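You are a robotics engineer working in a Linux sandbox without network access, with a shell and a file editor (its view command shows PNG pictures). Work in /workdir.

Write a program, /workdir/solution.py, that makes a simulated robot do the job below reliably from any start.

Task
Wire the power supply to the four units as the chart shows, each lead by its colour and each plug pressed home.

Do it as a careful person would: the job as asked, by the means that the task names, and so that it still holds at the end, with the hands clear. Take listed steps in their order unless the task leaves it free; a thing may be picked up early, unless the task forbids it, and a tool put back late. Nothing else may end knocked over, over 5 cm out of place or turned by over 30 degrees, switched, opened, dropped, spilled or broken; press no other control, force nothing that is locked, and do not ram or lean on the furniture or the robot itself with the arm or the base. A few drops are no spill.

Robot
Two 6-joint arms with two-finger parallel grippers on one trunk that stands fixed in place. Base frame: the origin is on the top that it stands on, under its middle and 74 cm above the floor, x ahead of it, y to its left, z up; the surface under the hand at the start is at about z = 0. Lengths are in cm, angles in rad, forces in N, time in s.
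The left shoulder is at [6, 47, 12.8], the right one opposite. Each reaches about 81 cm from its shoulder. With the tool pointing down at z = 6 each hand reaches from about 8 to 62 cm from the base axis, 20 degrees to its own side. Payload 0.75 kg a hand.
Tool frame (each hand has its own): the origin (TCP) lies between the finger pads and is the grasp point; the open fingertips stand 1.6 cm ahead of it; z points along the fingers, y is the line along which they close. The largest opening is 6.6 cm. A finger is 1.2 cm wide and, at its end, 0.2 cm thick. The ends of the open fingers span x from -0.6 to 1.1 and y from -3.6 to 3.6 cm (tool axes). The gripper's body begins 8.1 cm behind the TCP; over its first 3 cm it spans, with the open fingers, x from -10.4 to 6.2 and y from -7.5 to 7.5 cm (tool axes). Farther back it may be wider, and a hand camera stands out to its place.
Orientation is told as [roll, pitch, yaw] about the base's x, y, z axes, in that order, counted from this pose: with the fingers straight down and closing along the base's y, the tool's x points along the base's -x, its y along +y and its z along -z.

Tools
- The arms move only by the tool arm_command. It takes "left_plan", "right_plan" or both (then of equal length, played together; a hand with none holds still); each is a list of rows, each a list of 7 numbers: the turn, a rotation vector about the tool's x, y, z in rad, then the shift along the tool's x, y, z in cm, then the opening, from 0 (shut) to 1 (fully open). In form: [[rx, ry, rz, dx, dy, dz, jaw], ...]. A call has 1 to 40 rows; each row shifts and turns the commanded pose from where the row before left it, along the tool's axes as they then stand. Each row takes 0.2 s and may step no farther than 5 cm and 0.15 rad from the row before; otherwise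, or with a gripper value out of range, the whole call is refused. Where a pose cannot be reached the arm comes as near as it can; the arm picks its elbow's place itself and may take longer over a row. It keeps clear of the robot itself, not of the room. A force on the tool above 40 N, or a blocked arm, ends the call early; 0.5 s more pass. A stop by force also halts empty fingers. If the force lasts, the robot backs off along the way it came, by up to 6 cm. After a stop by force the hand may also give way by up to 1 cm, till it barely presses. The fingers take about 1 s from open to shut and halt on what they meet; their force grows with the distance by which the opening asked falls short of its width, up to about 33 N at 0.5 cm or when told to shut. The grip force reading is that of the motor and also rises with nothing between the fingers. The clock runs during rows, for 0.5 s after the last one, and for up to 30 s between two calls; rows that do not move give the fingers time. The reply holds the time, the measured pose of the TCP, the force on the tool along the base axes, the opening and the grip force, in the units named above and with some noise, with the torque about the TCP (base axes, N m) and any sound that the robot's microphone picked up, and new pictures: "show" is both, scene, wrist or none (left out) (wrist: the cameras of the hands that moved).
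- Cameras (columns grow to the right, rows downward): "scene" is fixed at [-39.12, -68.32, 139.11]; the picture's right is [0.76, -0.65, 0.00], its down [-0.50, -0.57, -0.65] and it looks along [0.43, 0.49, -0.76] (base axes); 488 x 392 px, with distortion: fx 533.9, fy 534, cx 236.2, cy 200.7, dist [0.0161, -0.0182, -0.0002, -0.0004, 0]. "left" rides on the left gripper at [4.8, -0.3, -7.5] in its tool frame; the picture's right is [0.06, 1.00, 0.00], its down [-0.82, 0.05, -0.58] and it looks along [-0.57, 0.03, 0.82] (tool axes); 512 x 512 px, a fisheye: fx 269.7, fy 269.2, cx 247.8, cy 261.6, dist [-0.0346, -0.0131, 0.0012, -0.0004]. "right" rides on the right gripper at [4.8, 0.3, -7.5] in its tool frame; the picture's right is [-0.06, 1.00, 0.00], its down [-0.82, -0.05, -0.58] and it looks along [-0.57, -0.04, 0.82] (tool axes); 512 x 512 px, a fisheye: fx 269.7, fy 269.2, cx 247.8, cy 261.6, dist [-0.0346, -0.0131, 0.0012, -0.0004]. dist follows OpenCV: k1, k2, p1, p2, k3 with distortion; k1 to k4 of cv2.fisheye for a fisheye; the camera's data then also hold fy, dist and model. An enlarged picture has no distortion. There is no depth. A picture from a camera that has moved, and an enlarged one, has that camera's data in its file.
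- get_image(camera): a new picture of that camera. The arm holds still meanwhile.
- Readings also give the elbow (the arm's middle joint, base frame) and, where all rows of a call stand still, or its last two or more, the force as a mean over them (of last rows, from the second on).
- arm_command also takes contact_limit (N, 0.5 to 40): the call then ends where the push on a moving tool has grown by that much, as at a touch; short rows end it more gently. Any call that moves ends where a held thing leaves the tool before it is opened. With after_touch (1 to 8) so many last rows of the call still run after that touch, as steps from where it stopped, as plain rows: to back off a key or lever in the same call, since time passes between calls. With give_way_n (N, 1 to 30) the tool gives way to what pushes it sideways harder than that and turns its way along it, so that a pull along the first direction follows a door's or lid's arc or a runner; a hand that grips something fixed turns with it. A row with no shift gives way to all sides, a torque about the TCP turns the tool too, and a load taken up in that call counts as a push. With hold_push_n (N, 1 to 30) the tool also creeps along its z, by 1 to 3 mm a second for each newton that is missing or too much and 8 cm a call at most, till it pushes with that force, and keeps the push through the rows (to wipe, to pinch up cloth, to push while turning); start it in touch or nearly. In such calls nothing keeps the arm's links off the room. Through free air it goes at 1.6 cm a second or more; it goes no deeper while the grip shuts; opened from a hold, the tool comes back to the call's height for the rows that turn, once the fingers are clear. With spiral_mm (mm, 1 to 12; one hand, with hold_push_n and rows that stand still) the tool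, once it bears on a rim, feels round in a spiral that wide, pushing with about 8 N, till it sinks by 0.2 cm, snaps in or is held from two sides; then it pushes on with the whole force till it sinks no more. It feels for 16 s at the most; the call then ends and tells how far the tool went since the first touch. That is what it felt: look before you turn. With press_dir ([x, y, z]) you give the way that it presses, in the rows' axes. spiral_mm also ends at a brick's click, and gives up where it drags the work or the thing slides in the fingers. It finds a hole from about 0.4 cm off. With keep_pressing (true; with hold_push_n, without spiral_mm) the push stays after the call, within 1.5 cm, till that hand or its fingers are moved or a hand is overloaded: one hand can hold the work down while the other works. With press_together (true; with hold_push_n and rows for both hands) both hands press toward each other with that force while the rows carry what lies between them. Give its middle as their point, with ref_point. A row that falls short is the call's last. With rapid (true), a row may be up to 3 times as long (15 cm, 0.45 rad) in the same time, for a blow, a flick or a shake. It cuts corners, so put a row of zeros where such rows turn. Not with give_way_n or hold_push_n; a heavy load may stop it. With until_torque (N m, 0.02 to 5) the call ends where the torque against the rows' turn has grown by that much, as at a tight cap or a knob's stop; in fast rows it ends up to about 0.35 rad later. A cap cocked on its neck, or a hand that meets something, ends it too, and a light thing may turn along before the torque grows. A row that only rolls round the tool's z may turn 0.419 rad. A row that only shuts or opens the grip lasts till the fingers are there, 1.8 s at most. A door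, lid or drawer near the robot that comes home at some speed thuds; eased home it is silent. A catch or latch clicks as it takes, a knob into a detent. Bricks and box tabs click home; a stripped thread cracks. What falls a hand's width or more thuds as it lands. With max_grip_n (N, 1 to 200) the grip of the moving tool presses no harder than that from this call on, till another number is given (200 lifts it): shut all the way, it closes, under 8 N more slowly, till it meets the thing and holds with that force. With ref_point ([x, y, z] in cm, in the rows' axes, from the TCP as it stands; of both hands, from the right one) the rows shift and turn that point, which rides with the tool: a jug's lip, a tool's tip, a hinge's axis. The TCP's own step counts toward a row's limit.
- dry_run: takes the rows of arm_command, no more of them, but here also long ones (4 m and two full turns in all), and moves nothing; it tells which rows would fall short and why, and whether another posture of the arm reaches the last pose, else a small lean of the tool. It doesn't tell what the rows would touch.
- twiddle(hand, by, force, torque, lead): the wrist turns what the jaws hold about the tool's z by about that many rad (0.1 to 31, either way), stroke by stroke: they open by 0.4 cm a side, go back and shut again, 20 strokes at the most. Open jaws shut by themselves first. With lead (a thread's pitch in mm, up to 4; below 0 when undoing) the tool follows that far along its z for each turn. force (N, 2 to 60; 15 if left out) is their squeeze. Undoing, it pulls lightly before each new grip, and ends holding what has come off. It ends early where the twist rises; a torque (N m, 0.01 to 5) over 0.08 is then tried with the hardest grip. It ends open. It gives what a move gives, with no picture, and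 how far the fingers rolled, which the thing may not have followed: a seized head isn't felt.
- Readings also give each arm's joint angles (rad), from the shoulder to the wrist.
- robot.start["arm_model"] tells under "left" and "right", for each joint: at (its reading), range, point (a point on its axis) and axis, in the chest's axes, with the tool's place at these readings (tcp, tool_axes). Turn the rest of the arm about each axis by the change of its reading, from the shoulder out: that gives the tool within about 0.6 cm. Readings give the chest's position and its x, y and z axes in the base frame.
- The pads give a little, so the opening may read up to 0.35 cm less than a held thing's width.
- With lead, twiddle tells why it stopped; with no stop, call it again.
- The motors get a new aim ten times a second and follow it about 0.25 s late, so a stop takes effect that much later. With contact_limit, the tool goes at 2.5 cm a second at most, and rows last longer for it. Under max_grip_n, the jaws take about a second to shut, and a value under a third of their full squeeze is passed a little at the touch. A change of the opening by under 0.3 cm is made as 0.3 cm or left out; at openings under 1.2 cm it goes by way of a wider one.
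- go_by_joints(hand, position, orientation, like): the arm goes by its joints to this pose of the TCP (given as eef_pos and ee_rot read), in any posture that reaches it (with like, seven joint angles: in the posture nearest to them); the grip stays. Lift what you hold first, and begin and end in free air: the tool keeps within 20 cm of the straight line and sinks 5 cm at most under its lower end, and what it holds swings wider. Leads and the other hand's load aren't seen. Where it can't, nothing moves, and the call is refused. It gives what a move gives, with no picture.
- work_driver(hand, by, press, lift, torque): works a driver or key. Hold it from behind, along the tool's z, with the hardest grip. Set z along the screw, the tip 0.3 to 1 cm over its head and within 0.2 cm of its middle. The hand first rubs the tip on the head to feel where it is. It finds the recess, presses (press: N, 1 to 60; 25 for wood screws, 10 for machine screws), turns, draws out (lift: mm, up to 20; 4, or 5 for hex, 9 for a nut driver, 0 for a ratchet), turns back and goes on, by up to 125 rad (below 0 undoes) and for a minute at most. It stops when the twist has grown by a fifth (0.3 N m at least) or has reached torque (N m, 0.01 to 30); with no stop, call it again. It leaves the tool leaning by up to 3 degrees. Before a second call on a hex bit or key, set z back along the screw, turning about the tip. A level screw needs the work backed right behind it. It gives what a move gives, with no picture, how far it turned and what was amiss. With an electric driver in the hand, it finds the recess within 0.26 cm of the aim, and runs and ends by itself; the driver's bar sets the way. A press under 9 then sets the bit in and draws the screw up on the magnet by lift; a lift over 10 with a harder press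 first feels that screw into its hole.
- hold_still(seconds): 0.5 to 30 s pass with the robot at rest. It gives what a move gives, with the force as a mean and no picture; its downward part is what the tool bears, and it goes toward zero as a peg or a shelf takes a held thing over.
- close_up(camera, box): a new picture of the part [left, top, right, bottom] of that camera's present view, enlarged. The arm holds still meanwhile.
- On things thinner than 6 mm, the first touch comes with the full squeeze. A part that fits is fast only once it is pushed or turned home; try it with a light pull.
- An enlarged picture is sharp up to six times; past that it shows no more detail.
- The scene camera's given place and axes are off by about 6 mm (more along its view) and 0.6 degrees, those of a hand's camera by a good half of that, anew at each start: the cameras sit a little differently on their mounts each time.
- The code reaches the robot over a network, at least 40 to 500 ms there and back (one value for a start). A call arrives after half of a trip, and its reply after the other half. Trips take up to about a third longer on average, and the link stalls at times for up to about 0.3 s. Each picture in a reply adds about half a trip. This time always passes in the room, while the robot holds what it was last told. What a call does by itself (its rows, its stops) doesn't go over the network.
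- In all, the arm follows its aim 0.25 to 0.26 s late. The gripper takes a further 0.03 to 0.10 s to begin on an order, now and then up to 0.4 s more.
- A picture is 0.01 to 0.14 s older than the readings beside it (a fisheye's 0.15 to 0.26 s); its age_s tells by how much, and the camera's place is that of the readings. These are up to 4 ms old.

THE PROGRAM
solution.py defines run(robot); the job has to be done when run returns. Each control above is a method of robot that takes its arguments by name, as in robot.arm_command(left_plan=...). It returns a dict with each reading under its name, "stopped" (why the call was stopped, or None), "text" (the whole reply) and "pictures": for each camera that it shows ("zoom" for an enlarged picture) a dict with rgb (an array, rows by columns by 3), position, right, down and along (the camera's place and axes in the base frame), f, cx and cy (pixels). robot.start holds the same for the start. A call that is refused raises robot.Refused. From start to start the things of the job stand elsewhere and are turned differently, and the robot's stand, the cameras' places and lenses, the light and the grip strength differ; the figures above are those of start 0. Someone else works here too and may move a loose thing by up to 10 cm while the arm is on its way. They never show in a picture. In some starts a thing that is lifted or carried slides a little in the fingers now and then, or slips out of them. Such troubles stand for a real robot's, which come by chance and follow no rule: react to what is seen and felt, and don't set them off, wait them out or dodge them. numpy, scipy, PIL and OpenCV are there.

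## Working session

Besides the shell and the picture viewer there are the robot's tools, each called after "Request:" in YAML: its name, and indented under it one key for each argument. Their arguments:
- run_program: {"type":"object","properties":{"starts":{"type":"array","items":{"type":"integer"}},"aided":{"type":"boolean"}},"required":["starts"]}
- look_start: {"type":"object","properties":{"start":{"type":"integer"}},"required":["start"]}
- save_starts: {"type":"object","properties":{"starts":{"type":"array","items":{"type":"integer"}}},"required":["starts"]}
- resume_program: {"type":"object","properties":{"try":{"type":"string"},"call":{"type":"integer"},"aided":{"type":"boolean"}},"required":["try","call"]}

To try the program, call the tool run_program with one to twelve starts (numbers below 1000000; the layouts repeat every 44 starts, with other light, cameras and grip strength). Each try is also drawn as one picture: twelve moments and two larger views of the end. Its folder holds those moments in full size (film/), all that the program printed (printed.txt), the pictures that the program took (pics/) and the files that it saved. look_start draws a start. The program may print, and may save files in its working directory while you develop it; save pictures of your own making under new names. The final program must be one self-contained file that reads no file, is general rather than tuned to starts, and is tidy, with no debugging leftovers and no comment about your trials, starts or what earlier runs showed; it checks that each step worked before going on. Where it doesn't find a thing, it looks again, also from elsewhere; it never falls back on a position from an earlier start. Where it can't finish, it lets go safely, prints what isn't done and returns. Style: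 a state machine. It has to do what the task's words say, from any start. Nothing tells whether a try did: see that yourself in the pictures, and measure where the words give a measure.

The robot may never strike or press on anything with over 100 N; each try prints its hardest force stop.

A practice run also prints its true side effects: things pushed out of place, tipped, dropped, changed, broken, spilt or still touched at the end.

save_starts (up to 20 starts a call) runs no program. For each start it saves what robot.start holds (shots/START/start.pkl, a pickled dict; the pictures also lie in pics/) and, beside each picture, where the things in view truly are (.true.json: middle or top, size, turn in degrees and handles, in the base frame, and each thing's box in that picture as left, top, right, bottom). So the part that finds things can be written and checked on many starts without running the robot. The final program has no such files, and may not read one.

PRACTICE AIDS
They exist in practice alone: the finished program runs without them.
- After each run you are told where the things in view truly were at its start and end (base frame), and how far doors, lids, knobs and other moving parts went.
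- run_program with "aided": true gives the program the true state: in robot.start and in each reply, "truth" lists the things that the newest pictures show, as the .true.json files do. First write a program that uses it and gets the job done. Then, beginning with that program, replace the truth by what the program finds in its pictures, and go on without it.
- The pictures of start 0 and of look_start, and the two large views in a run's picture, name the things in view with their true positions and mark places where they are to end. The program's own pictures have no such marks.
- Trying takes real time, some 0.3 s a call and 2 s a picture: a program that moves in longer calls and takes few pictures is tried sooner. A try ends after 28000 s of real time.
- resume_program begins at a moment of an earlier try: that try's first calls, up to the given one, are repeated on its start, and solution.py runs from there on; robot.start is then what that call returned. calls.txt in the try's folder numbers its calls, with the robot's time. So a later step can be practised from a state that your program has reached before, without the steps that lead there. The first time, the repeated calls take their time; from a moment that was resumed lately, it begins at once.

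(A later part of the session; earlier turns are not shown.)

```bash
cd /workdir && cat dev/hook.py dev/trace.py dev/load.py dev/x_foot.py dev/t_tac.py dev/t_feas.py dev/t_hook.py dev/t_cord.py dev/brief.sh dev/edit.py dev/pics.py
```

```text
import pickle, time as _time
np.set_printoptions(precision=2, suppress=True, linewidth=170)
LOG = []
def say(*a):
    with open('say.txt', 'a') as f: print(f'[{len(LOG)}]', *a, file=f)
class Logged:
    def __init__(s, robot):
        s._r = robot; s.start = robot.start; s.Refused = robot.Refused; s.truth = robot.start.get('truth', []); s.first = s._pack(robot.start)
    def _pack(s, rep):
        rep = dict(rep)
        rep['pictures'] = {c: dict(p, rgb=cv2.imencode('.png', p['rgb'])[1]) for c, p in rep.get('pictures', {}).items()}
        return rep
    def __getattr__(s, name):
        def call(**kw):
            rep = getattr(s._r, name)(**kw)
            if rep.get('truth'): s.truth = rep['truth']
            LOG.append((name, kw, s._pack(rep)))
            return rep
        return call
    def save(s): pickle.dump((s.first, LOG), open('log.pkl', 'wb'))
    def things(s, name): return [t for t in s.truth if t['name'] == name]
def extra(rep): return [l for l in rep['text'].split('\n') if not l.startswith(('left_', 'right_', 'chest', 't:', 'left joints', 'right joints'))]


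# dev tracing
STOP = dict(seated=99, state=None, calls=10**9)
class Halt(BaseException): pass
def _wrap(cls, name, after=None, before=None):
    f = getattr(cls, name)
    def g(self, *a, **k):
        if before: before(self, *a, **k)
        r = f(self, *a, **k)
        if after: after(self, r, *a, **k)
        return r
    setattr(cls, name, g)
def P(pl): return f'{pl.centre} ax{pl.axis} s{pl.score:.2f}'
def tr(job, colour=None):
    c = colour or job.colour
    return 'TRUE ' + ' '.join(f"{t['centre']} y{t['yaw']:.0f} t{t['tilt']}" for t in job.cell.robot.things(f'{c} plug')) if job.cell.robot.truth else ''
def snapshot(job, name):
    robot = job.cell.robot; reply = job.cell.reply
    job.cell.robot = None; job.cell.reply = {k: v for k, v in reply.items() if k != 'pictures'}
    keep = dict(calls=len(LOG) + OFFSET[0], state=name, x=job.calibration.x.copy(), cov=job.calibration.cov.copy(), wiring=job.wiring, colour=job.colour,
                chart=None if job.room.chart is None else (job.room.chart.R, job.room.chart.p), seated=dict(job.room.seated),
                loose={c: [(p.centre, p.axis, p.score) for p in v] for c, v in job.room.loose.items()}, hints=copy.deepcopy(job.hints), unchecked=list(job.unchecked), confirmed=set(job.confirmed), side=job.arm and job.arm.side,
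                aims={s: (a.aim.R, a.aim.p, a.aim_is_sure, a.jaw) for s, a in job.cell.arms.items()})
    job.cell.robot, job.cell.reply = robot, reply
    SNAPS.append(keep)
SNAPS = []; OFFSET = [0]; T0 = _time.time()
def _state(name):
    def before(job):
        say(f"== {name} {job.colour} t={job.cell.reply['t']:.0f} wall={_time.time()-T0:.0f}")
        if name == 'choose_lead': snapshot(job, name)
        if name == STOP['state'] or name == 'choose_lead' and len(job.confirmed) >= STOP['seated'] or len(LOG) > STOP['calls']: raise Halt
    f = getattr(Job, name)
    def g(job):
        before(job)
        try: return f(job)
        except Exception as e:
            say('!! SETBACK', name, e, extra(job.cell.reply)); raise
    setattr(Job, name, g)
for _s in State: _state(_s.name.lower())
_wrap(Job, 'calibrate', lambda j, r: say('cal', np.degrees(j.calibration.x[:6]), j.calibration.x[6:9], np.degrees(j.calibration.x[12:18]), j.calibration.x[18:21], j.calibration.x[24:], [round(j.calibration.doubt(s), 2) for s in SIDES]))
_wrap(Job, 'read_chart', lambda j, r: say('chart', j.room.chart.p, j.wiring))
_wrap(Cell, 'look', lambda c, v, arm: say('look', arm.side, 'marks', v.marks, 'tool', arm.tool().p, 'resid', (arm.reckoning(v)(c.room.socket(5)) - c.room.socket(5))))
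_wrap(Job, '_note_plugs', lambda j, r, views: [say('  note', c, [P(p) for p in j.room.loose[c]], len(r[c]), tr(j, c)) for c in HUES if j.room.loose[c] or c == j.colour])
_wrap(Job, 'make_plan', lambda j, r: say('plan', j.plan.side, round(np.degrees(j.plan.grasp.angle)), f'cost {j.plan.cost:.1f}', j.plan.plug.centre, j.plan.spot.centre if j.plan.socket is None else SOCKET_NAMES[j.plan.socket]))
_wrap(Job, '_sight_loose', lambda j, r, *a, **k: say('  loose', P(r), 'inhand', j.arm.tool().local(r.centre), 'F', j.arm.push(), tr(j)))
_wrap(Job, 'pick', lambda j, r: say('  picked', j.arm.opening(), P(j.arm.held)))
_wrap(Job, '_take_sight', lambda j, r: say('  held', P(j.arm.held), f'change {r:.2f}', 'world', P(j.arm.plug()), 'tip', j.arm.plug().tip - j.mouth, tr(j)))
_wrap(Job, '_sight_seated', lambda j, r, v: say('  seated', SOCKET_NAMES[j.number], r and f'{P(r)} gap {r.at(BODY_FRONT)[2] - TOP:.2f}', f'dist {norm(v.pose.p - j.room.socket(j.number)):.0f}', tr(j)))
_wrap(Job, 'carry', lambda j, r: say('  landing', j.hints[j.colour]))
CUR = {}
_wrap(Job, '_peck', lambda j, r, s: (say(f'  pecked {s[2] - r:.2f}'), CUR.clear()), lambda j, s: CUR.update(socket=s))
_wrap(Job, 'press', lambda j, r: CUR.clear(), lambda j: CUR.update(socket=j.mouth))
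_wrap(Job, 'recover', None, lambda j: CUR.clear())
_wrap(Arm, 'bear_down', None, lambda a, o, f, l: say('   bear', f, o.p))
_wrap(Arm, 'nudge', lambda a, r, sh, *x, **k: CUR and say('    nudge', np.array(sh, float), 'tip', a.plug().tip - CUR['socket'], 'F', np.array(a.cell.reply[a.side + '_contact_force']), a.opening()))
_wrap(Arm, 'relax', lambda a, r: say('    relax', extra(a.cell.reply), a.tool().p, np.array(a.cell.reply[a.side + '_contact_force'])))
_wrap(Arm, 'grip', lambda a, r, o: say('    grip', o, a.opening(), a.tool().p))

def restore(robot, folder, calls):
    first, _ = pickle.load(open(f'/workdir/runs/{folder}/log.pkl', 'rb'))
    snap = [s for s in pickle.load(open(f'/workdir/runs/{folder}/snaps.pkl', 'rb')) if s['calls'] == calls][0]
    first['pictures'] = {c: dict(p, rgb=cv2.imdecode(p['rgb'], 1)) for c, p in first['pictures'].items()}
    robot.first = robot._pack(first); robot.start = first; job = Job(robot); OFFSET[0] = calls
    job.cell.reply = robot.hold_still(seconds=.5)
    job.calibration.x, job.calibration.cov, job.wiring, job.hints = snap['x'], snap['cov'], snap['wiring'], snap['hints']
    job.room.chart = Pose(*snap['chart']); job.room.seated.update(snap['seated'])
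    for c, v in snap['loose'].items(): job.room.loose[c] = [Plug(*p) for p in v]
    for s, (R, p, sure, jaw) in snap['aims'].items():
        a = job.cell.arms[s]; a.aim, a.aim_is_sure, a.jaw = Pose(R, p), sure, jaw
    job.arm = job.cell.arms[snap['side']]; job.base_found = job.surveyed = True; job.calibrated = set(SIDES)
    job.unchecked, job.confirmed = snap.get('unchecked', []), snap.get('confirmed', set())
    job.find_base = lambda: State.CHOOSE_LEAD
    return job
RESUME = None
def run(robot):
    robot = Logged(robot)
    try: (restore(robot, *RESUME) if RESUME else Job(robot)).run()
    except Halt: pass
    except Exception:
        import traceback; say(traceback.format_exc()); raise
    finally:
        robot.save(); pickle.dump(SNAPS, open('snaps.pkl', 'wb')); say('snaps', [(s['calls'], len(s['seated'])) for s in SNAPS], f'wall {_time.time()-T0:.0f}')
import glob,pickle,sys,json,time
sys.path.insert(0,'/workdir')
exec(compile(''.join(open(f).read() for f in sorted(glob.glob('/workdir/src/*.py'))),'/workdir/tmp/all.py','exec'))
open('/workdir/tmp/all.py','w').write(''.join(open(f).read() for f in sorted(glob.glob('/workdir/src/*.py'))))
from mont import mont
np.set_printoptions(precision=2,suppress=True,linewidth=170)
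def read_pose(r,h): return Pose(Rotation.from_euler('xyz',r[h+'_ee_rot']).as_matrix()@FINGERS_DOWN,r[h+'_eef_pos'])
def truth(rep,name): return [t for t in rep.get('truth',[]) if t['name']==name]
def base_pose(t): return Pose(turn(UP*rad(t['yaw'])),[*t['centre'][:2],0])
def load_run(f):
    d=pickle.load(open(f'/workdir/runs/{f}/log.pkl','rb'))
    def unpack(r):
        r=dict(r); r['pictures']={c:dict(p,rgb=cv2.imdecode(p['rgb'],1) if p['rgb'].ndim<3 else p['rgb']) for c,p in r.get('pictures',{}).items()}; return r
    if isinstance(d,tuple): return unpack(d[0]),[(n,kw,unpack(r)) for n,kw,r in d[1]]
    return unpack(d[0][1]),[(t,{},unpack(r)) for t,r in d[1:]]
class Fake:
    def __init__(s,start): s.start=start
def draw_plug(view,plug,im=None,colour=None):
    im=view.rgb[...,::-1].copy() if im is None else im
    if colour: im[np.abs(view.colour_depth(colour))<.5]=(255,0,255)
    pts,_,tr=plug_outline(plug.centre[None],plug.axis[None],view.pose.p)
    for p,t,s in zip(view.pixels(pts[0]),tr[0],view.shows(pts[0])): cv2.circle(im,tuple(np.round(p*16).astype(int).tolist()),20,(0,255,0) if t and s else (0,0,255),-1,cv2.LINE_AA,4)
    for a in (PIN_TIP,RELIEF_END): cv2.circle(im,tuple(np.round(view.pixels(plug.at(a))*16).astype(int).tolist()),30,(255,255,0),-1,cv2.LINE_AA,4)
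    return im
def replay_views(f,cell,side='left',learn=True):
    """views of a logged run: list of (index, view, truth, tool)"""
    first,log=load_run(f); out=[]; a=cell.arms[side]; last=None
    for i,(n,kw,r) in enumerate(log):
        if side+'_eef_pos' in r: cell.reply=r
        for c,p in r['pictures'].items():
            if c==side:
                v=cell._hand_view(a,p); v.marks=cell._sight_base(a,v); last=v
            elif c=='zoom' and kw.get('camera')==side:
                v=View(p,cell.calibration.mount(side),a.opening(),last.light); v.pose=last.pose; v.marks=last.marks
            else: continue
            out.append((i+1,v,r.get('truth',[]),a.tool()))
    return out
_RUNS={}
def at_calls(run,idx):
    """cell as calibrated before these calls, and their views"""
    if run not in _RUNS: _RUNS[run]=(pickle.load(open(f'/workdir/runs/{run}/log.pkl','rb')),pickle.load(open(f'/workdir/runs/{run}/snaps.pkl','rb')))
    (first,log),snaps=_RUNS[run]
    un=lambda r:dict(r,pictures={c:dict(p,rgb=cv2.imdecode(p['rgb'],1)) for c,p in r['pictures'].items()})
    cell=Cell(Fake(un(first))); s=([s for s in snaps if s['calls']<=idx[0]] or snaps[:1])[-1]
    cell.calibration.x,cell.calibration.cov=s['x'].copy(),s['cov'].copy(); cell.room.chart=Pose(*s['chart']); cell.room.seated.update(s['seated'])
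    for c,v in s['loose'].items(): cell.room.loose[c]=[Plug(*p) for p in v]
    views=[]
    for i in idx:
        r=un(log[i-1][2]); cell.reply=next(x[2] for x in log[i-1::-1] if 'left_eef_pos' in x[2])
        (c,p),=r['pictures'].items(); a=cell.arms[c]; v=cell._hand_view(a,p); v.marks=cell._sight_base(a,v); views.append(v)
    return cell,views,r.get('truth',[])
def finds(run):
    """(colour, [look call indices]) of each look_round in find_plugs"""
    import re; out=[]; state=None; cur=[]
    for l in open(f'/workdir/runs/{run}/say.txt'):
        m=re.match(r'\[(\d+)\] (.*)',l)
        if not m: continue
        if m[2].startswith('== '): state=m[2].split()[1:3]; cur=[]
        elif m[2].startswith('look') and state[0]=='find_plugs': cur.append(int(m[1]))
        elif m[2].startswith('  note') and cur: out.append((state[1],cur)); cur=[]
    return out

def experiment(job):
    cell = job.cell; arm = job._use('left'); B = job.calibration.base()
    def T(): return [(t['centre'], t['yaw'], t['tilt']) for t in cell.robot.things('machine base')], [t['corners'] for t in cell.robot.things('red lead')]
    def F(): return np.array(cell.reply[arm.side + '_contact_force'])
    mount = job.calibration.mount('left')
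    for eye, corner in (([-8, -22, 2.6], [-12, -8, .3]), ([0, -20, 2.6], [12, -8, .3])):
        eye, corner = B(eye), B(corner)
        for pitch in (-38, -30, 60):
            R = tool_axes(heading_of(corner - eye), rad(pitch))
            pose = Pose(R, eye - R @ mount.p)
            pose.p[2] = max(pose.p[2], 2.2)
            c = arm.planner.cost(R[None], pose.p[None], 2.6)[0]
            say('view', pitch, pose.p, (pose @ mount).p, (pose @ mount).R[:, 2], c)
    for corner in ([-12, -8, .3], [12, -8, .3]):
        corner = B(corner); opts = []
        for yaw in np.arange(24) * np.pi / 12:
            for pitch in (-52, -58, -64):
                R = tool_axes(yaw, rad(pitch)); d = unit(R[:, 2] * [1, 1, 0])
                p = corner - 11 * d; p[2] = 3.0
                opts.append((arm.planner.cost(R[None], p[None], 6.6, room=0.6)[0] + 0.1 * pitch, Pose(R, p)))
        opts = [o for o in opts if np.isfinite(o[0])]
        say('opts', len(opts))
        v = cell.visit(arm, opts)
        if v is not None:
            cell.close_up(arm, v, corner, 4.0); say('eye', B.local(v.pose.p))
            arm.nudge(10 * UP, stride=3)
    B = job.calibration.base(); opts = []
    for a in cell.arms.values():
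        for flip in (0, np.pi):
            for pitch in rad([-30, -15, 0, 15, 30]):
                R = tool_axes(heading_of(B.R[:, 1]) + flip, pitch); p = B([9.9, -4.2, TOP - 1.3]) - FINGERTIP * R[:, 2]
                opts.append((a.planner.strain(R[None], p[None])[0] + a.planner.strain(R[None], p[None] + 6 * UP)[0] + abs(pitch), a.side, Pose(R, p)))
    c, side, pose = min(opts, key=lambda o: o[0]); say('grasp', c, side, pose.p, pose.R[:, 2])
    arm = job._use(side); local = B.inverse() @ pose
    arm.travel(pose.shifted(6 * UP), 6.2)
    for gaps in ((2.5,), (1.8, 1.6, 0.5, 0.0, 0.0)):
        v = cell.look(arm); pose = arm.reckoning(v) @ job.calibration.base() @ local
        for g in gaps:
            arm.steer(pose.shifted(g * UP), .9); say(g, pose.local(arm.tool().p), F())
    cell.picture(arm); say(T())
    arm.grip(0.0); cell.picture(arm); say(T(), F())
    z0 = arm.tool().p.copy()
    for k in range(7):
        arm.nudge(0.7 * UP); say('up', arm.tool().p - z0, arm.aim.p - arm.reading().p, F(), arm.opening())
        if arm.tool().p[2] - z0[2] > 1.3: break
    cell.picture(arm); say(T())
    for k in range(3):
        arm.nudge(-1.8 * B.R[:, 0]); say('side', arm.tool().p - z0, arm.aim.p - arm.reading().p, F(), arm.opening())
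    cell.picture(arm); say(T())
    for k in range(7):
        arm.nudge(-0.7 * UP); say('down', arm.tool().p - z0, arm.aim.p - arm.reading().p, F(), arm.opening(), extra(cell.reply))
        if arm.push() > 2 and arm.tool().p[2] - z0[2] < 0.5: break
    cell.picture(arm); say(T())
    for k in range(4):
        arm.nudge(np.clip((z0 - arm.tool().p) * [1, 1, 0], -2, 2)); say('back', arm.tool().p - z0, arm.aim.p - arm.reading().p, F(), arm.opening())
    cell.picture(arm); say(T())
    arm.relax(); arm.grip(6.2); arm.nudge(12 * UP, stride=2); cell.picture(arm); say(T())
    raise Halt
Job.read_chart = experiment
exec(open('/workdir/dev/t_feas.py').read().split("if __name__")[0])
rng=np.random.default_rng(0)
def desc(p): return f"{p.side[0].upper()} {np.degrees(p.grasp.angle):.0f} c{p.cost:.1f} "+(SOCKET_NAMES[p.socket] if p.socket is not None else f"relay {p.plug.centre[:2].round()}>{p.spot.centre[:2].round()}")
for s in map(int,sys.argv[1:]):
    cell=world(s); room=cell.room; t0=time.time(); print('start',s,cell.calibration.x[24:])
    for c,socks in WIRING.items():
        line=[]
        for k in range(6):
            if all(n in room.seated for n in socks): break
            T=Tactics(room,c,socks); plans=T.direct_plans(); plans+=T.relay_plans() if min([p.cost for p in plans],default=99)>11 else []
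            if not plans: line.append('STUCK'); break
            p=min(plans,key=lambda p:(p.socket is None and p.cost>RELAY_COST,p.cost)); line.append(desc(p)); P=Planner(T.cleared,T.kinematics[p.side])
            held=p.plug.moved(p.grasp.pose.inverse()); up=p.grasp.pose.shifted(4*UP)
            if p.socket is None:
                room.loose[c]=[p.spot if x is p.plug else x for x in room.loose[c]]; continue
            d=T.delivery(p.side,p.grasp.pose,held,p.socket,T.aside(p.plug,p.grasp.pose))
            if d.hang is not None:
                ok=P.route(up,d.hang.shifted(HANG_HEIGHT*UP),1.2,held,heights=(HANG_HEIGHT,)) is not None
                ok2=P.route(d.hang.shifted(TOUCHDOWN_HEIGHT*UP),d.seat.shifted(7.5*UP),1.2,held) is not None
                out=d.landing-room.socket(p.socket); hd=np.arctan2(out[1],out[0])+rng.normal()*.5
                room.loose[c]=[Plug(d.landing+[*rng.normal(size=2)*1.5,.633],level(hd))]; line[-1]+=f' land{d.landing[:2].round()}'+('' if ok and ok2 else f' NOROUTE{ok,ok2}')
            else:
                ok=P.route(up,d.seat.shifted(7.5*UP),1.2,held,anchor=room.home(sum(socks)-p.socket).at(RELIEF_END)) is not None
                room.loose[c]=[]; line[-1]+='' if ok else ' NOROUTE'
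            room.seated[p.socket]=c
        print('  ',c,' | '.join(line))
    print('   %.0f s'%(time.time()-t0))
exec(open('/workdir/dev/load.py').read())
from truth import things
WIRING={'yellow':[2,7],'blue':[1,4],'green':[3,5],'red':[0,6]}
def world(s):
    st=pickle.load(open(f'/workdir/shots/{s}/start.pkl','rb')); cell=Cell(Fake(st)); T=things(s)
    by=lambda n:[t for t in T if t['name']==n]
    if by('machine base'): base=base_pose(by('machine base')[0])
    else:
        h=base_pose(by('probe holder')[0]); base=h@Pose(p=[-45.4,1.15,0])
    cell.calibration.place_base(base,.1)
    cell.room.chart=base_pose(by('wiring chart')[0]) if by('wiring chart') else base@Pose(p=[0,24,0])
    for c in HUES: cell.room.loose[c]=[Plug(t['centre'],level(rad(t['yaw']+90))) for t in by(c+' plug')]
    return cell
if __name__=='__main__':
  for s in map(int,sys.argv[1:]):
    cell=world(s); room=cell.room; t0=time.time()
    print('start',s,cell.calibration.x[24:])
    for c,socks in WIRING.items():
        out=[]
        for side,arm in cell.arms.items():
            g=[[ (int(round(np.degrees(x.angle))),round(x.cost,1)) for x in arm.planner.grasps(pl,SEATING_ANGLES)] for pl in room.loose[c]]
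            seat={SOCKET_NAMES[n]:[round(float(arm.planner.seatings(n,lying_grasp(a)[1])[0].min()),1) for a in SEATING_ANGLES] for n in socks}
            print('  ',c,side,[' '.join(f'{a}:{k}' for a,k in x) for x in g],seat)
        for n in socks: room.seated[n]=c
        room.loose[c]=[]
    print(time.time()-t0)
exec(open('/workdir/dev/t_feas.py').read().split("if __name__")[0])
for s in map(int,sys.argv[1:]):
    cell=world(s); room=cell.room; B=cell.calibration.base()
    for c in HUES:
        if len(room.loose[c])==2:
            run=cord_between(*room.loose[c]); d=max(cv2.pointPolygonTest(run[:,None,:2].astype(np.float32),f[:2].tolist(),True) for f in B(FEET))
            if d>-2.5: print(s,c,round(d,1))
        f=room.hooking_foot(c)
        if f is not None:
            t0=time.time(); plans=Tactics(room,c,WIRING[c],f).freeing_plans()
            if not plans: print('    NONE'); continue
            p=min(plans,key=lambda p:p.cost)
            print('   ',len(plans),f'{p.cost:.1f}',p.side,round(np.degrees(p.grasp.angle)),B.local(p.plug.centre),'->',B.local(p.spot.centre),'lift',p.lift.side,p.lift.grip.R[:,2],f'{p.lift.cost:.1f} {time.time()-t0:.1f}s')
exec(open('/workdir/dev/load.py').read())
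ims=[]
for spec in sys.argv[1:]:
    run,k=spec.split(':'); colour,idx=finds(run)[int(k)]
    cell,views,T=at_calls(run,idx); tr=CordTracer(views,colour,cell.calibration.base())
    seated=[cell.room.home(n) for n,c in cell.room.seated.items() if c==colour]
    plugs=seated+[p for p in tr.search() if all(norm(p.centre-s.centre)>3 for s in seated)]
    t0=time.time(); run_,sup=tr.trace(plugs[0],plugs[1] if len(plugs)>1 else None); dt=time.time()-t0
    cs=np.array(truth({'truth':T},colour+' lead')[0]['corners'])
    print(spec,colour,idx,f'{dt:.1f}s',''.join(map(str,sup)),'err',cdist(cs,run_).min(axis=1),'top',run_[:,2].max().round(1),truth({'truth':T},colour+' lead')[0]['top_z'])
    for v in views:
        im=v.rgb[...,::-1].copy()
        for p in v.pixels(run_): cv2.circle(im,tuple(int(x) for x in p),2,(255,0,255),-1)
        ims.append(cv2.resize(im,(400,400),interpolation=cv2.INTER_AREA))
while len(ims)%4: ims.append(0*ims[0])
cv2.imwrite('/workdir/tmp/m.png',np.vstack([np.hstack(ims[i:i+4]) for i in range(0,len(ims),4)]))
#!/bin/bash
# brief trace of a run
grep -E "plan (left|right)|SETBACK|landing|pecked|seated|picked|== regrip|Error|Trace" /workdir/runs/$1/say.txt | sed -e "s/\['stops so far[^]]*\]//" | cut -c1-${2:-190}
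def sub(path, old, new):
    path='/workdir/'+path; s=open(path).read(); assert s.count(old)==1,(path,old[:60],s.count(old)); open(path,'w').write(s.replace(old,new))
def between(path, start, end, new):
    """replace from start up to (not including) end"""
    path='/workdir/'+path; s=open(path).read(); assert s.count(start)==1,(path,start,s.count(start))
    i=s.index(start); j=len(s) if end is None else s.index(end,i+1); open(path,'w').write(s[:i]+new+s[j:])
# python dev/pics.py run cols size idx...   -> tmp/m.png of the pictures of these calls (1-based)
exec(open('/workdir/dev/load.py').read())
d=pickle.load(open(f'/workdir/runs/{sys.argv[1]}/log.pkl','rb'))[1]; ims=[]
for i in map(int,sys.argv[4:]):
    for c,p in d[i-1][2]['pictures'].items():
        im=cv2.imdecode(p['rgb'],1)[...,::-1].copy(); im=cv2.resize(im,(int(sys.argv[3]),)*2,interpolation=cv2.INTER_AREA)
        cv2.putText(im,f'{i} {c}',(4,16),0,.55,(255,255,255),2); ims.append(im)
cols=int(sys.argv[2])
while len(ims)%cols: ims.append(0*ims[0])
cv2.imwrite('/workdir/tmp/m.png',np.vstack([np.hstack(ims[i:i+cols]) for i in range(0,len(ims),cols)]))
```

```bash
cd /workdir && ls runs && cat runs/020*/say.txt | tail -60 | cut -c1-260; cat dev/layouts.py
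```

```text
002_start1
003_start0
004_start15
005_start15
006_start15
007_start10
007_start12
007_start15
008_start1
008_start11
008_start15
008_start2
009_start15
010_start15
011_start15
012_start15
013_start15
014_start15
015_start15
016_start15
017_start15
018_start15
018_start3
019_start0
019_start1
019_start15
019_start2
020_start2
020_start5
[405] up [-0.06  0.13  0.01] [ 0.07 -0.22  0.75] [ 0.2 -0.1 -9.5] 5.62
[406] up [-0.24  0.48  0.07] [ 0.26 -0.56  1.38] [  2.  -4. -18.] 5.62
[407] up [-0.41  0.89  0.11] [ 0.44 -0.97  2.03] [  2.   -2.9 -27.1] 5.62
[408] up [-0.45  1.07  0.35] [ 0.49 -1.14  2.48] [  3.4  -4.  -31.4] 5.65
[409] up [-0.34  1.07  1.04] [ 0.39 -1.15  2.49] [  3.8  -4.3 -30.6] 5.69
[410] up [-0.21  1.02  1.69] [ 0.27 -1.1   2.54] [  4.7  -4.3 -31.3] 5.69
[411] ([([27.5, 23.2, 3.2], -130.0, 3)], [[[14.6, 0.3, 0.7], [17.7, -3.1, 0.7], [26.0, 4.9, 0.2], [24.0, 7.4, 0.3]]])
[412] side [-0.11  1.27  2.43] [1.25 0.11 1.81] [  1.8 -19.6 -21.5] 5.69
[413] == recover None t=545 wall=1481
[414]     relax ['stops so far: 4, the hardest at 40 N', "stopped in row 3 (left hand): the force on the tool changed by as much as was asked; the commanded pose now lies on the row's line, as far along as the tool got"] [20.32 20.22  8.36] [-0.6  0.1 -0.8]
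[415]     grip 2.6 2.59 [20.28 20.28  8.37]
[416] view -38 [23.62 39.3   2.2 ] [15.54 42.51  5.21] [ 0.9  -0.34 -0.29] inf
[416] view -30 [23.15 39.5   2.2 ] [15.54 42.51  6.39] [ 0.85 -0.32 -0.42] inf
[416] view 60 [11.75 44.31  2.2 ] [15.54 42.51 10.38] [-0.37  0.19 -0.91] inf
[416] view -38 [13.21 26.4   2.2 ] [12.09 35.02  5.21] [ 0.14 -0.95 -0.29] inf
[416] view -30 [13.15 26.9   2.2 ] [12.09 35.02  6.39] [ 0.13 -0.9  -0.42] 1.7599612339172541
[416] view 60 [11.82 39.21  2.2 ] [12.09 35.02 10.38] [-0.01  0.42 -0.91] inf
[416] opts 25
[419] look left marks 0 tool [31.91 47.49  3.06] resid [ 0. -0.  0.]
[420] eye [-30.49 -16.22   2.91]
[421] opts 13
[423] look left marks 0 tool [ 2.68 18.16  3.03] resid [0. 0. 0.]
[424] eye [ 24.94 -23.82   2.91]
[425] grasp 0.0 left [18.19 17.4   4.9 ] [ 0.  0. -1.]
[427] look left marks 18 tool [18.   17.85 10.33] resid [ 0.01 -0.01 -0.  ]
[428] 2.5 [-0.46 -0.24 -3.06] [ 2.4 -4.9  1.6]
[429] look left marks 15 tool [17.89 18.75  7.96] resid [-0.02 -0.01  0.02]
[430] 1.8 [-0.04  0.01 -2.1 ] [ 1.5 -4.1  2.6]
[431] 1.6 [-0.03  0.12 -1.79] [ 1.  -1.1  4.9]
[432] 0.5 [-0.04 -0.06 -0.63] [ 1.7 -1.8  4.6]
[433] 0.0 [-0.03 -0.1   0.01] [ 0.5 -0.2  4.5]
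[434] 0.0 [ 0.08 -0.08  0.15] [ 0.8 -3.8  5.6]
[435] ([([27.3, 23.7, 2.3], -132.0, 0)], [[[14.6, 0.3, 0.7], [17.7, -3.1, 0.7], [26.0, 4.9, 0.2], [24.0, 7.4, 0.3]]])
[436]     grip 0.0 5.58 [17.56 19.28  4.7 ]
[437] ([([27.3, 23.7, 2.3], -132.0, 0)], [[[14.6, 0.3, 0.7], [17.7, -3.1, 0.7], [26.0, 4.9, 0.2], [24.0, 7.4, 0.3]]]) [ 2.4 -8.   3.2]
[438] up [-0.05  0.14 -0.  ] [ 0.13 -0.21  0.97] [  4.2  -9.6 -13.1] 5.62
[439] up [-0.25  0.64  0.04] [ 0.34 -0.7   1.61] [  1.4  -2.4 -24.6] 5.62
[440] up [-0.35  1.06  0.21] [ 0.46 -1.12  2.14] [  2.3  -4.8 -31.4] 5.62
[441] up [-0.28  1.09  0.79] [ 0.39 -1.15  2.26] [  4.7  -3.7 -30.9] 5.65
[442] up [-0.14  1.04  1.43] [ 0.26 -1.1   2.32] [  3.5  -4.8 -31.4] 5.65
[443] ([([27.3, 24.3, 3.0], -134.0, 3)], [[[14.6, 0.3, 0.7], [17.7, -3.1, 0.7], [26.0, 4.9, 0.2], [24.0, 7.4, 0.3]]])
[444] side [-0.06  1.32  2.11] [1.32 0.03 1.64] [  0.6 -17.8 -22.9] 5.65
[445] side [0.97 2.59 2.28] [1.46 0.19 1.48] [  1.8 -17.8 -22.7] 5.65
[446] side [2.17 3.92 2.35] [1.43 0.29 1.41] [  2.5 -17.5 -21.4] 5.65
[447] ([([29.6, 26.6, 3.6], -137.0, 5)], [[[14.6, 0.3, 0.7], [17.7, -3.1, 0.7], [26.0, 4.9, 0.2], [24.0, 7.4, 0.3]]])
[448] down [2.1  4.09 1.99] [1.49 0.12 1.08] [ -1.6 -12.5 -15.9] 5.65 ['stops so far: 4, the hardest at 40 N']
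[449] down [2.11 4.06 1.58] [1.47 0.14 0.79] [ -5.8  -5.3 -11.3] 5.62 ['stops so far: 4, the hardest at 40 N']
[450] down [2.13 4.02 1.11] [1.45 0.18 0.57] [-8.7 -4.4 -6.3] 5.62 ['stops so far: 4, the hardest at 40 N']
[451] down [2.08 4.08 0.83] [1.49 0.12 0.15] [-11.8   0.8  10.5] 5.62 ['stops so far: 4, the hardest at 40 N']
[452] down [2.04 4.07 0.44] [ 1.53  0.13 -0.16] [-12.7   5.1  19.1] 5.65 ['stops so far: 4, the hardest at 40 N']
[453] ([([29.6, 26.8, 2.6], -138.0, 1)], [[[14.6, 0.3, 0.7], [17.7, -3.1, 0.7], [26.0, 4.9, 0.2], [24.0, 7.4, 0.3]]])
[454] back [2.14 3.89 0.14] [-0.58 -1.72  0.14] [-3.8 23.9 16.6] 5.69
[455] back [ 1.41  2.51 -0.38] [-1.9  -2.36  0.65] [ 8.7 22.4 -1.5] 5.72
[456] back [ 0.38  0.56 -0.74] [-2.33 -2.44  1.  ] [ 12.4  18.  -13. ] 5.65
[457] back [-0.47 -0.32 -0.7 ] [-1.88 -2.13  0.96] [ 6.5 22.5 -4.1] 5.65
[458] ([([26.4, 24.1, 2.3], -130.0, 0)], [[[14.6, 0.3, 0.7], [17.7, -3.1, 0.7], [26.0, 4.9, 0.2], [24.0, 7.4, 0.3]]])
[459]     relax ['stops so far: 4, the hardest at 40 N'] [17.12 18.94  3.99] [-0.5 -0.1  7.3]
[460]     grip 6.2 6.19 [16.93 18.76  4.01]
[462] ([([26.4, 24.1, 2.3], -130.0, 0)], [[[14.6, 0.3, 0.7], [17.7, -3.1, 0.7], [26.0, 4.9, 0.2], [24.0, 7.4, 0.3]]])
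[462] snaps [] wall 1695
exec(open('/workdir/dev/t_feas.py').read().split("if __name__")[0])
ims=[]
COL={'red':(0,0,220),'blue':(220,80,0),'yellow':(0,190,220),'green':(0,160,0)}
for s in range(20):
    cell=world(s); B=cell.calibration.base(); T=things(s)
    im=np.full((260,420,3),255,np.uint8)
    def px(p):
        l=B.local(np.array(p,float)); return (int(210+l[0]*4.2),int(110-l[1]*4.2))
    def lp(x,y): return (int(210+x*4.2),int(110-y*4.2))
    cv2.rectangle(im,lp(-14.2,-9.8),lp(14.2,9.8),(120,120,120),1)
    for x,y,r,h in cell.room.stands: cv2.circle(im,px([x,y,0]),int(r*4.2),(0,0,0),1)
    ch=cell.room.chart; cv2.line(im,px(ch([-21,CHART_FRONT,0])),px(ch([21,CHART_FRONT,0])),(100,0,100),2)
    for t in T:
        c=t['name'].split()[0]
        if t['name'].endswith('lead'): cv2.polylines(im,[np.array([px(p) for p in t['corners']])],True,COL[c],1)
        elif t['name'].endswith(' plug') and c in COL:
            a=level(rad(t['yaw']+90)); cv2.line(im,px(t['centre']-2.2*a),px(t['centre']+2.2*a),COL[c],4)
        elif t['name'] not in('machine base','wiring chart'): cv2.circle(im,px(t['centre']),int(max(t.get('size',[2])[:2])*2.1),(180,180,180),1)
    cv2.putText(im,str(s),(4,18),0,.6,(0,0,0),2); cv2.rectangle(im,(0,0),(419,259),(0,0,0),1); ims.append(im)
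cv2.imwrite('tmp/m.png',np.vstack([np.hstack(ims[i:i+4]) for i in range(0,20,4)]))
```

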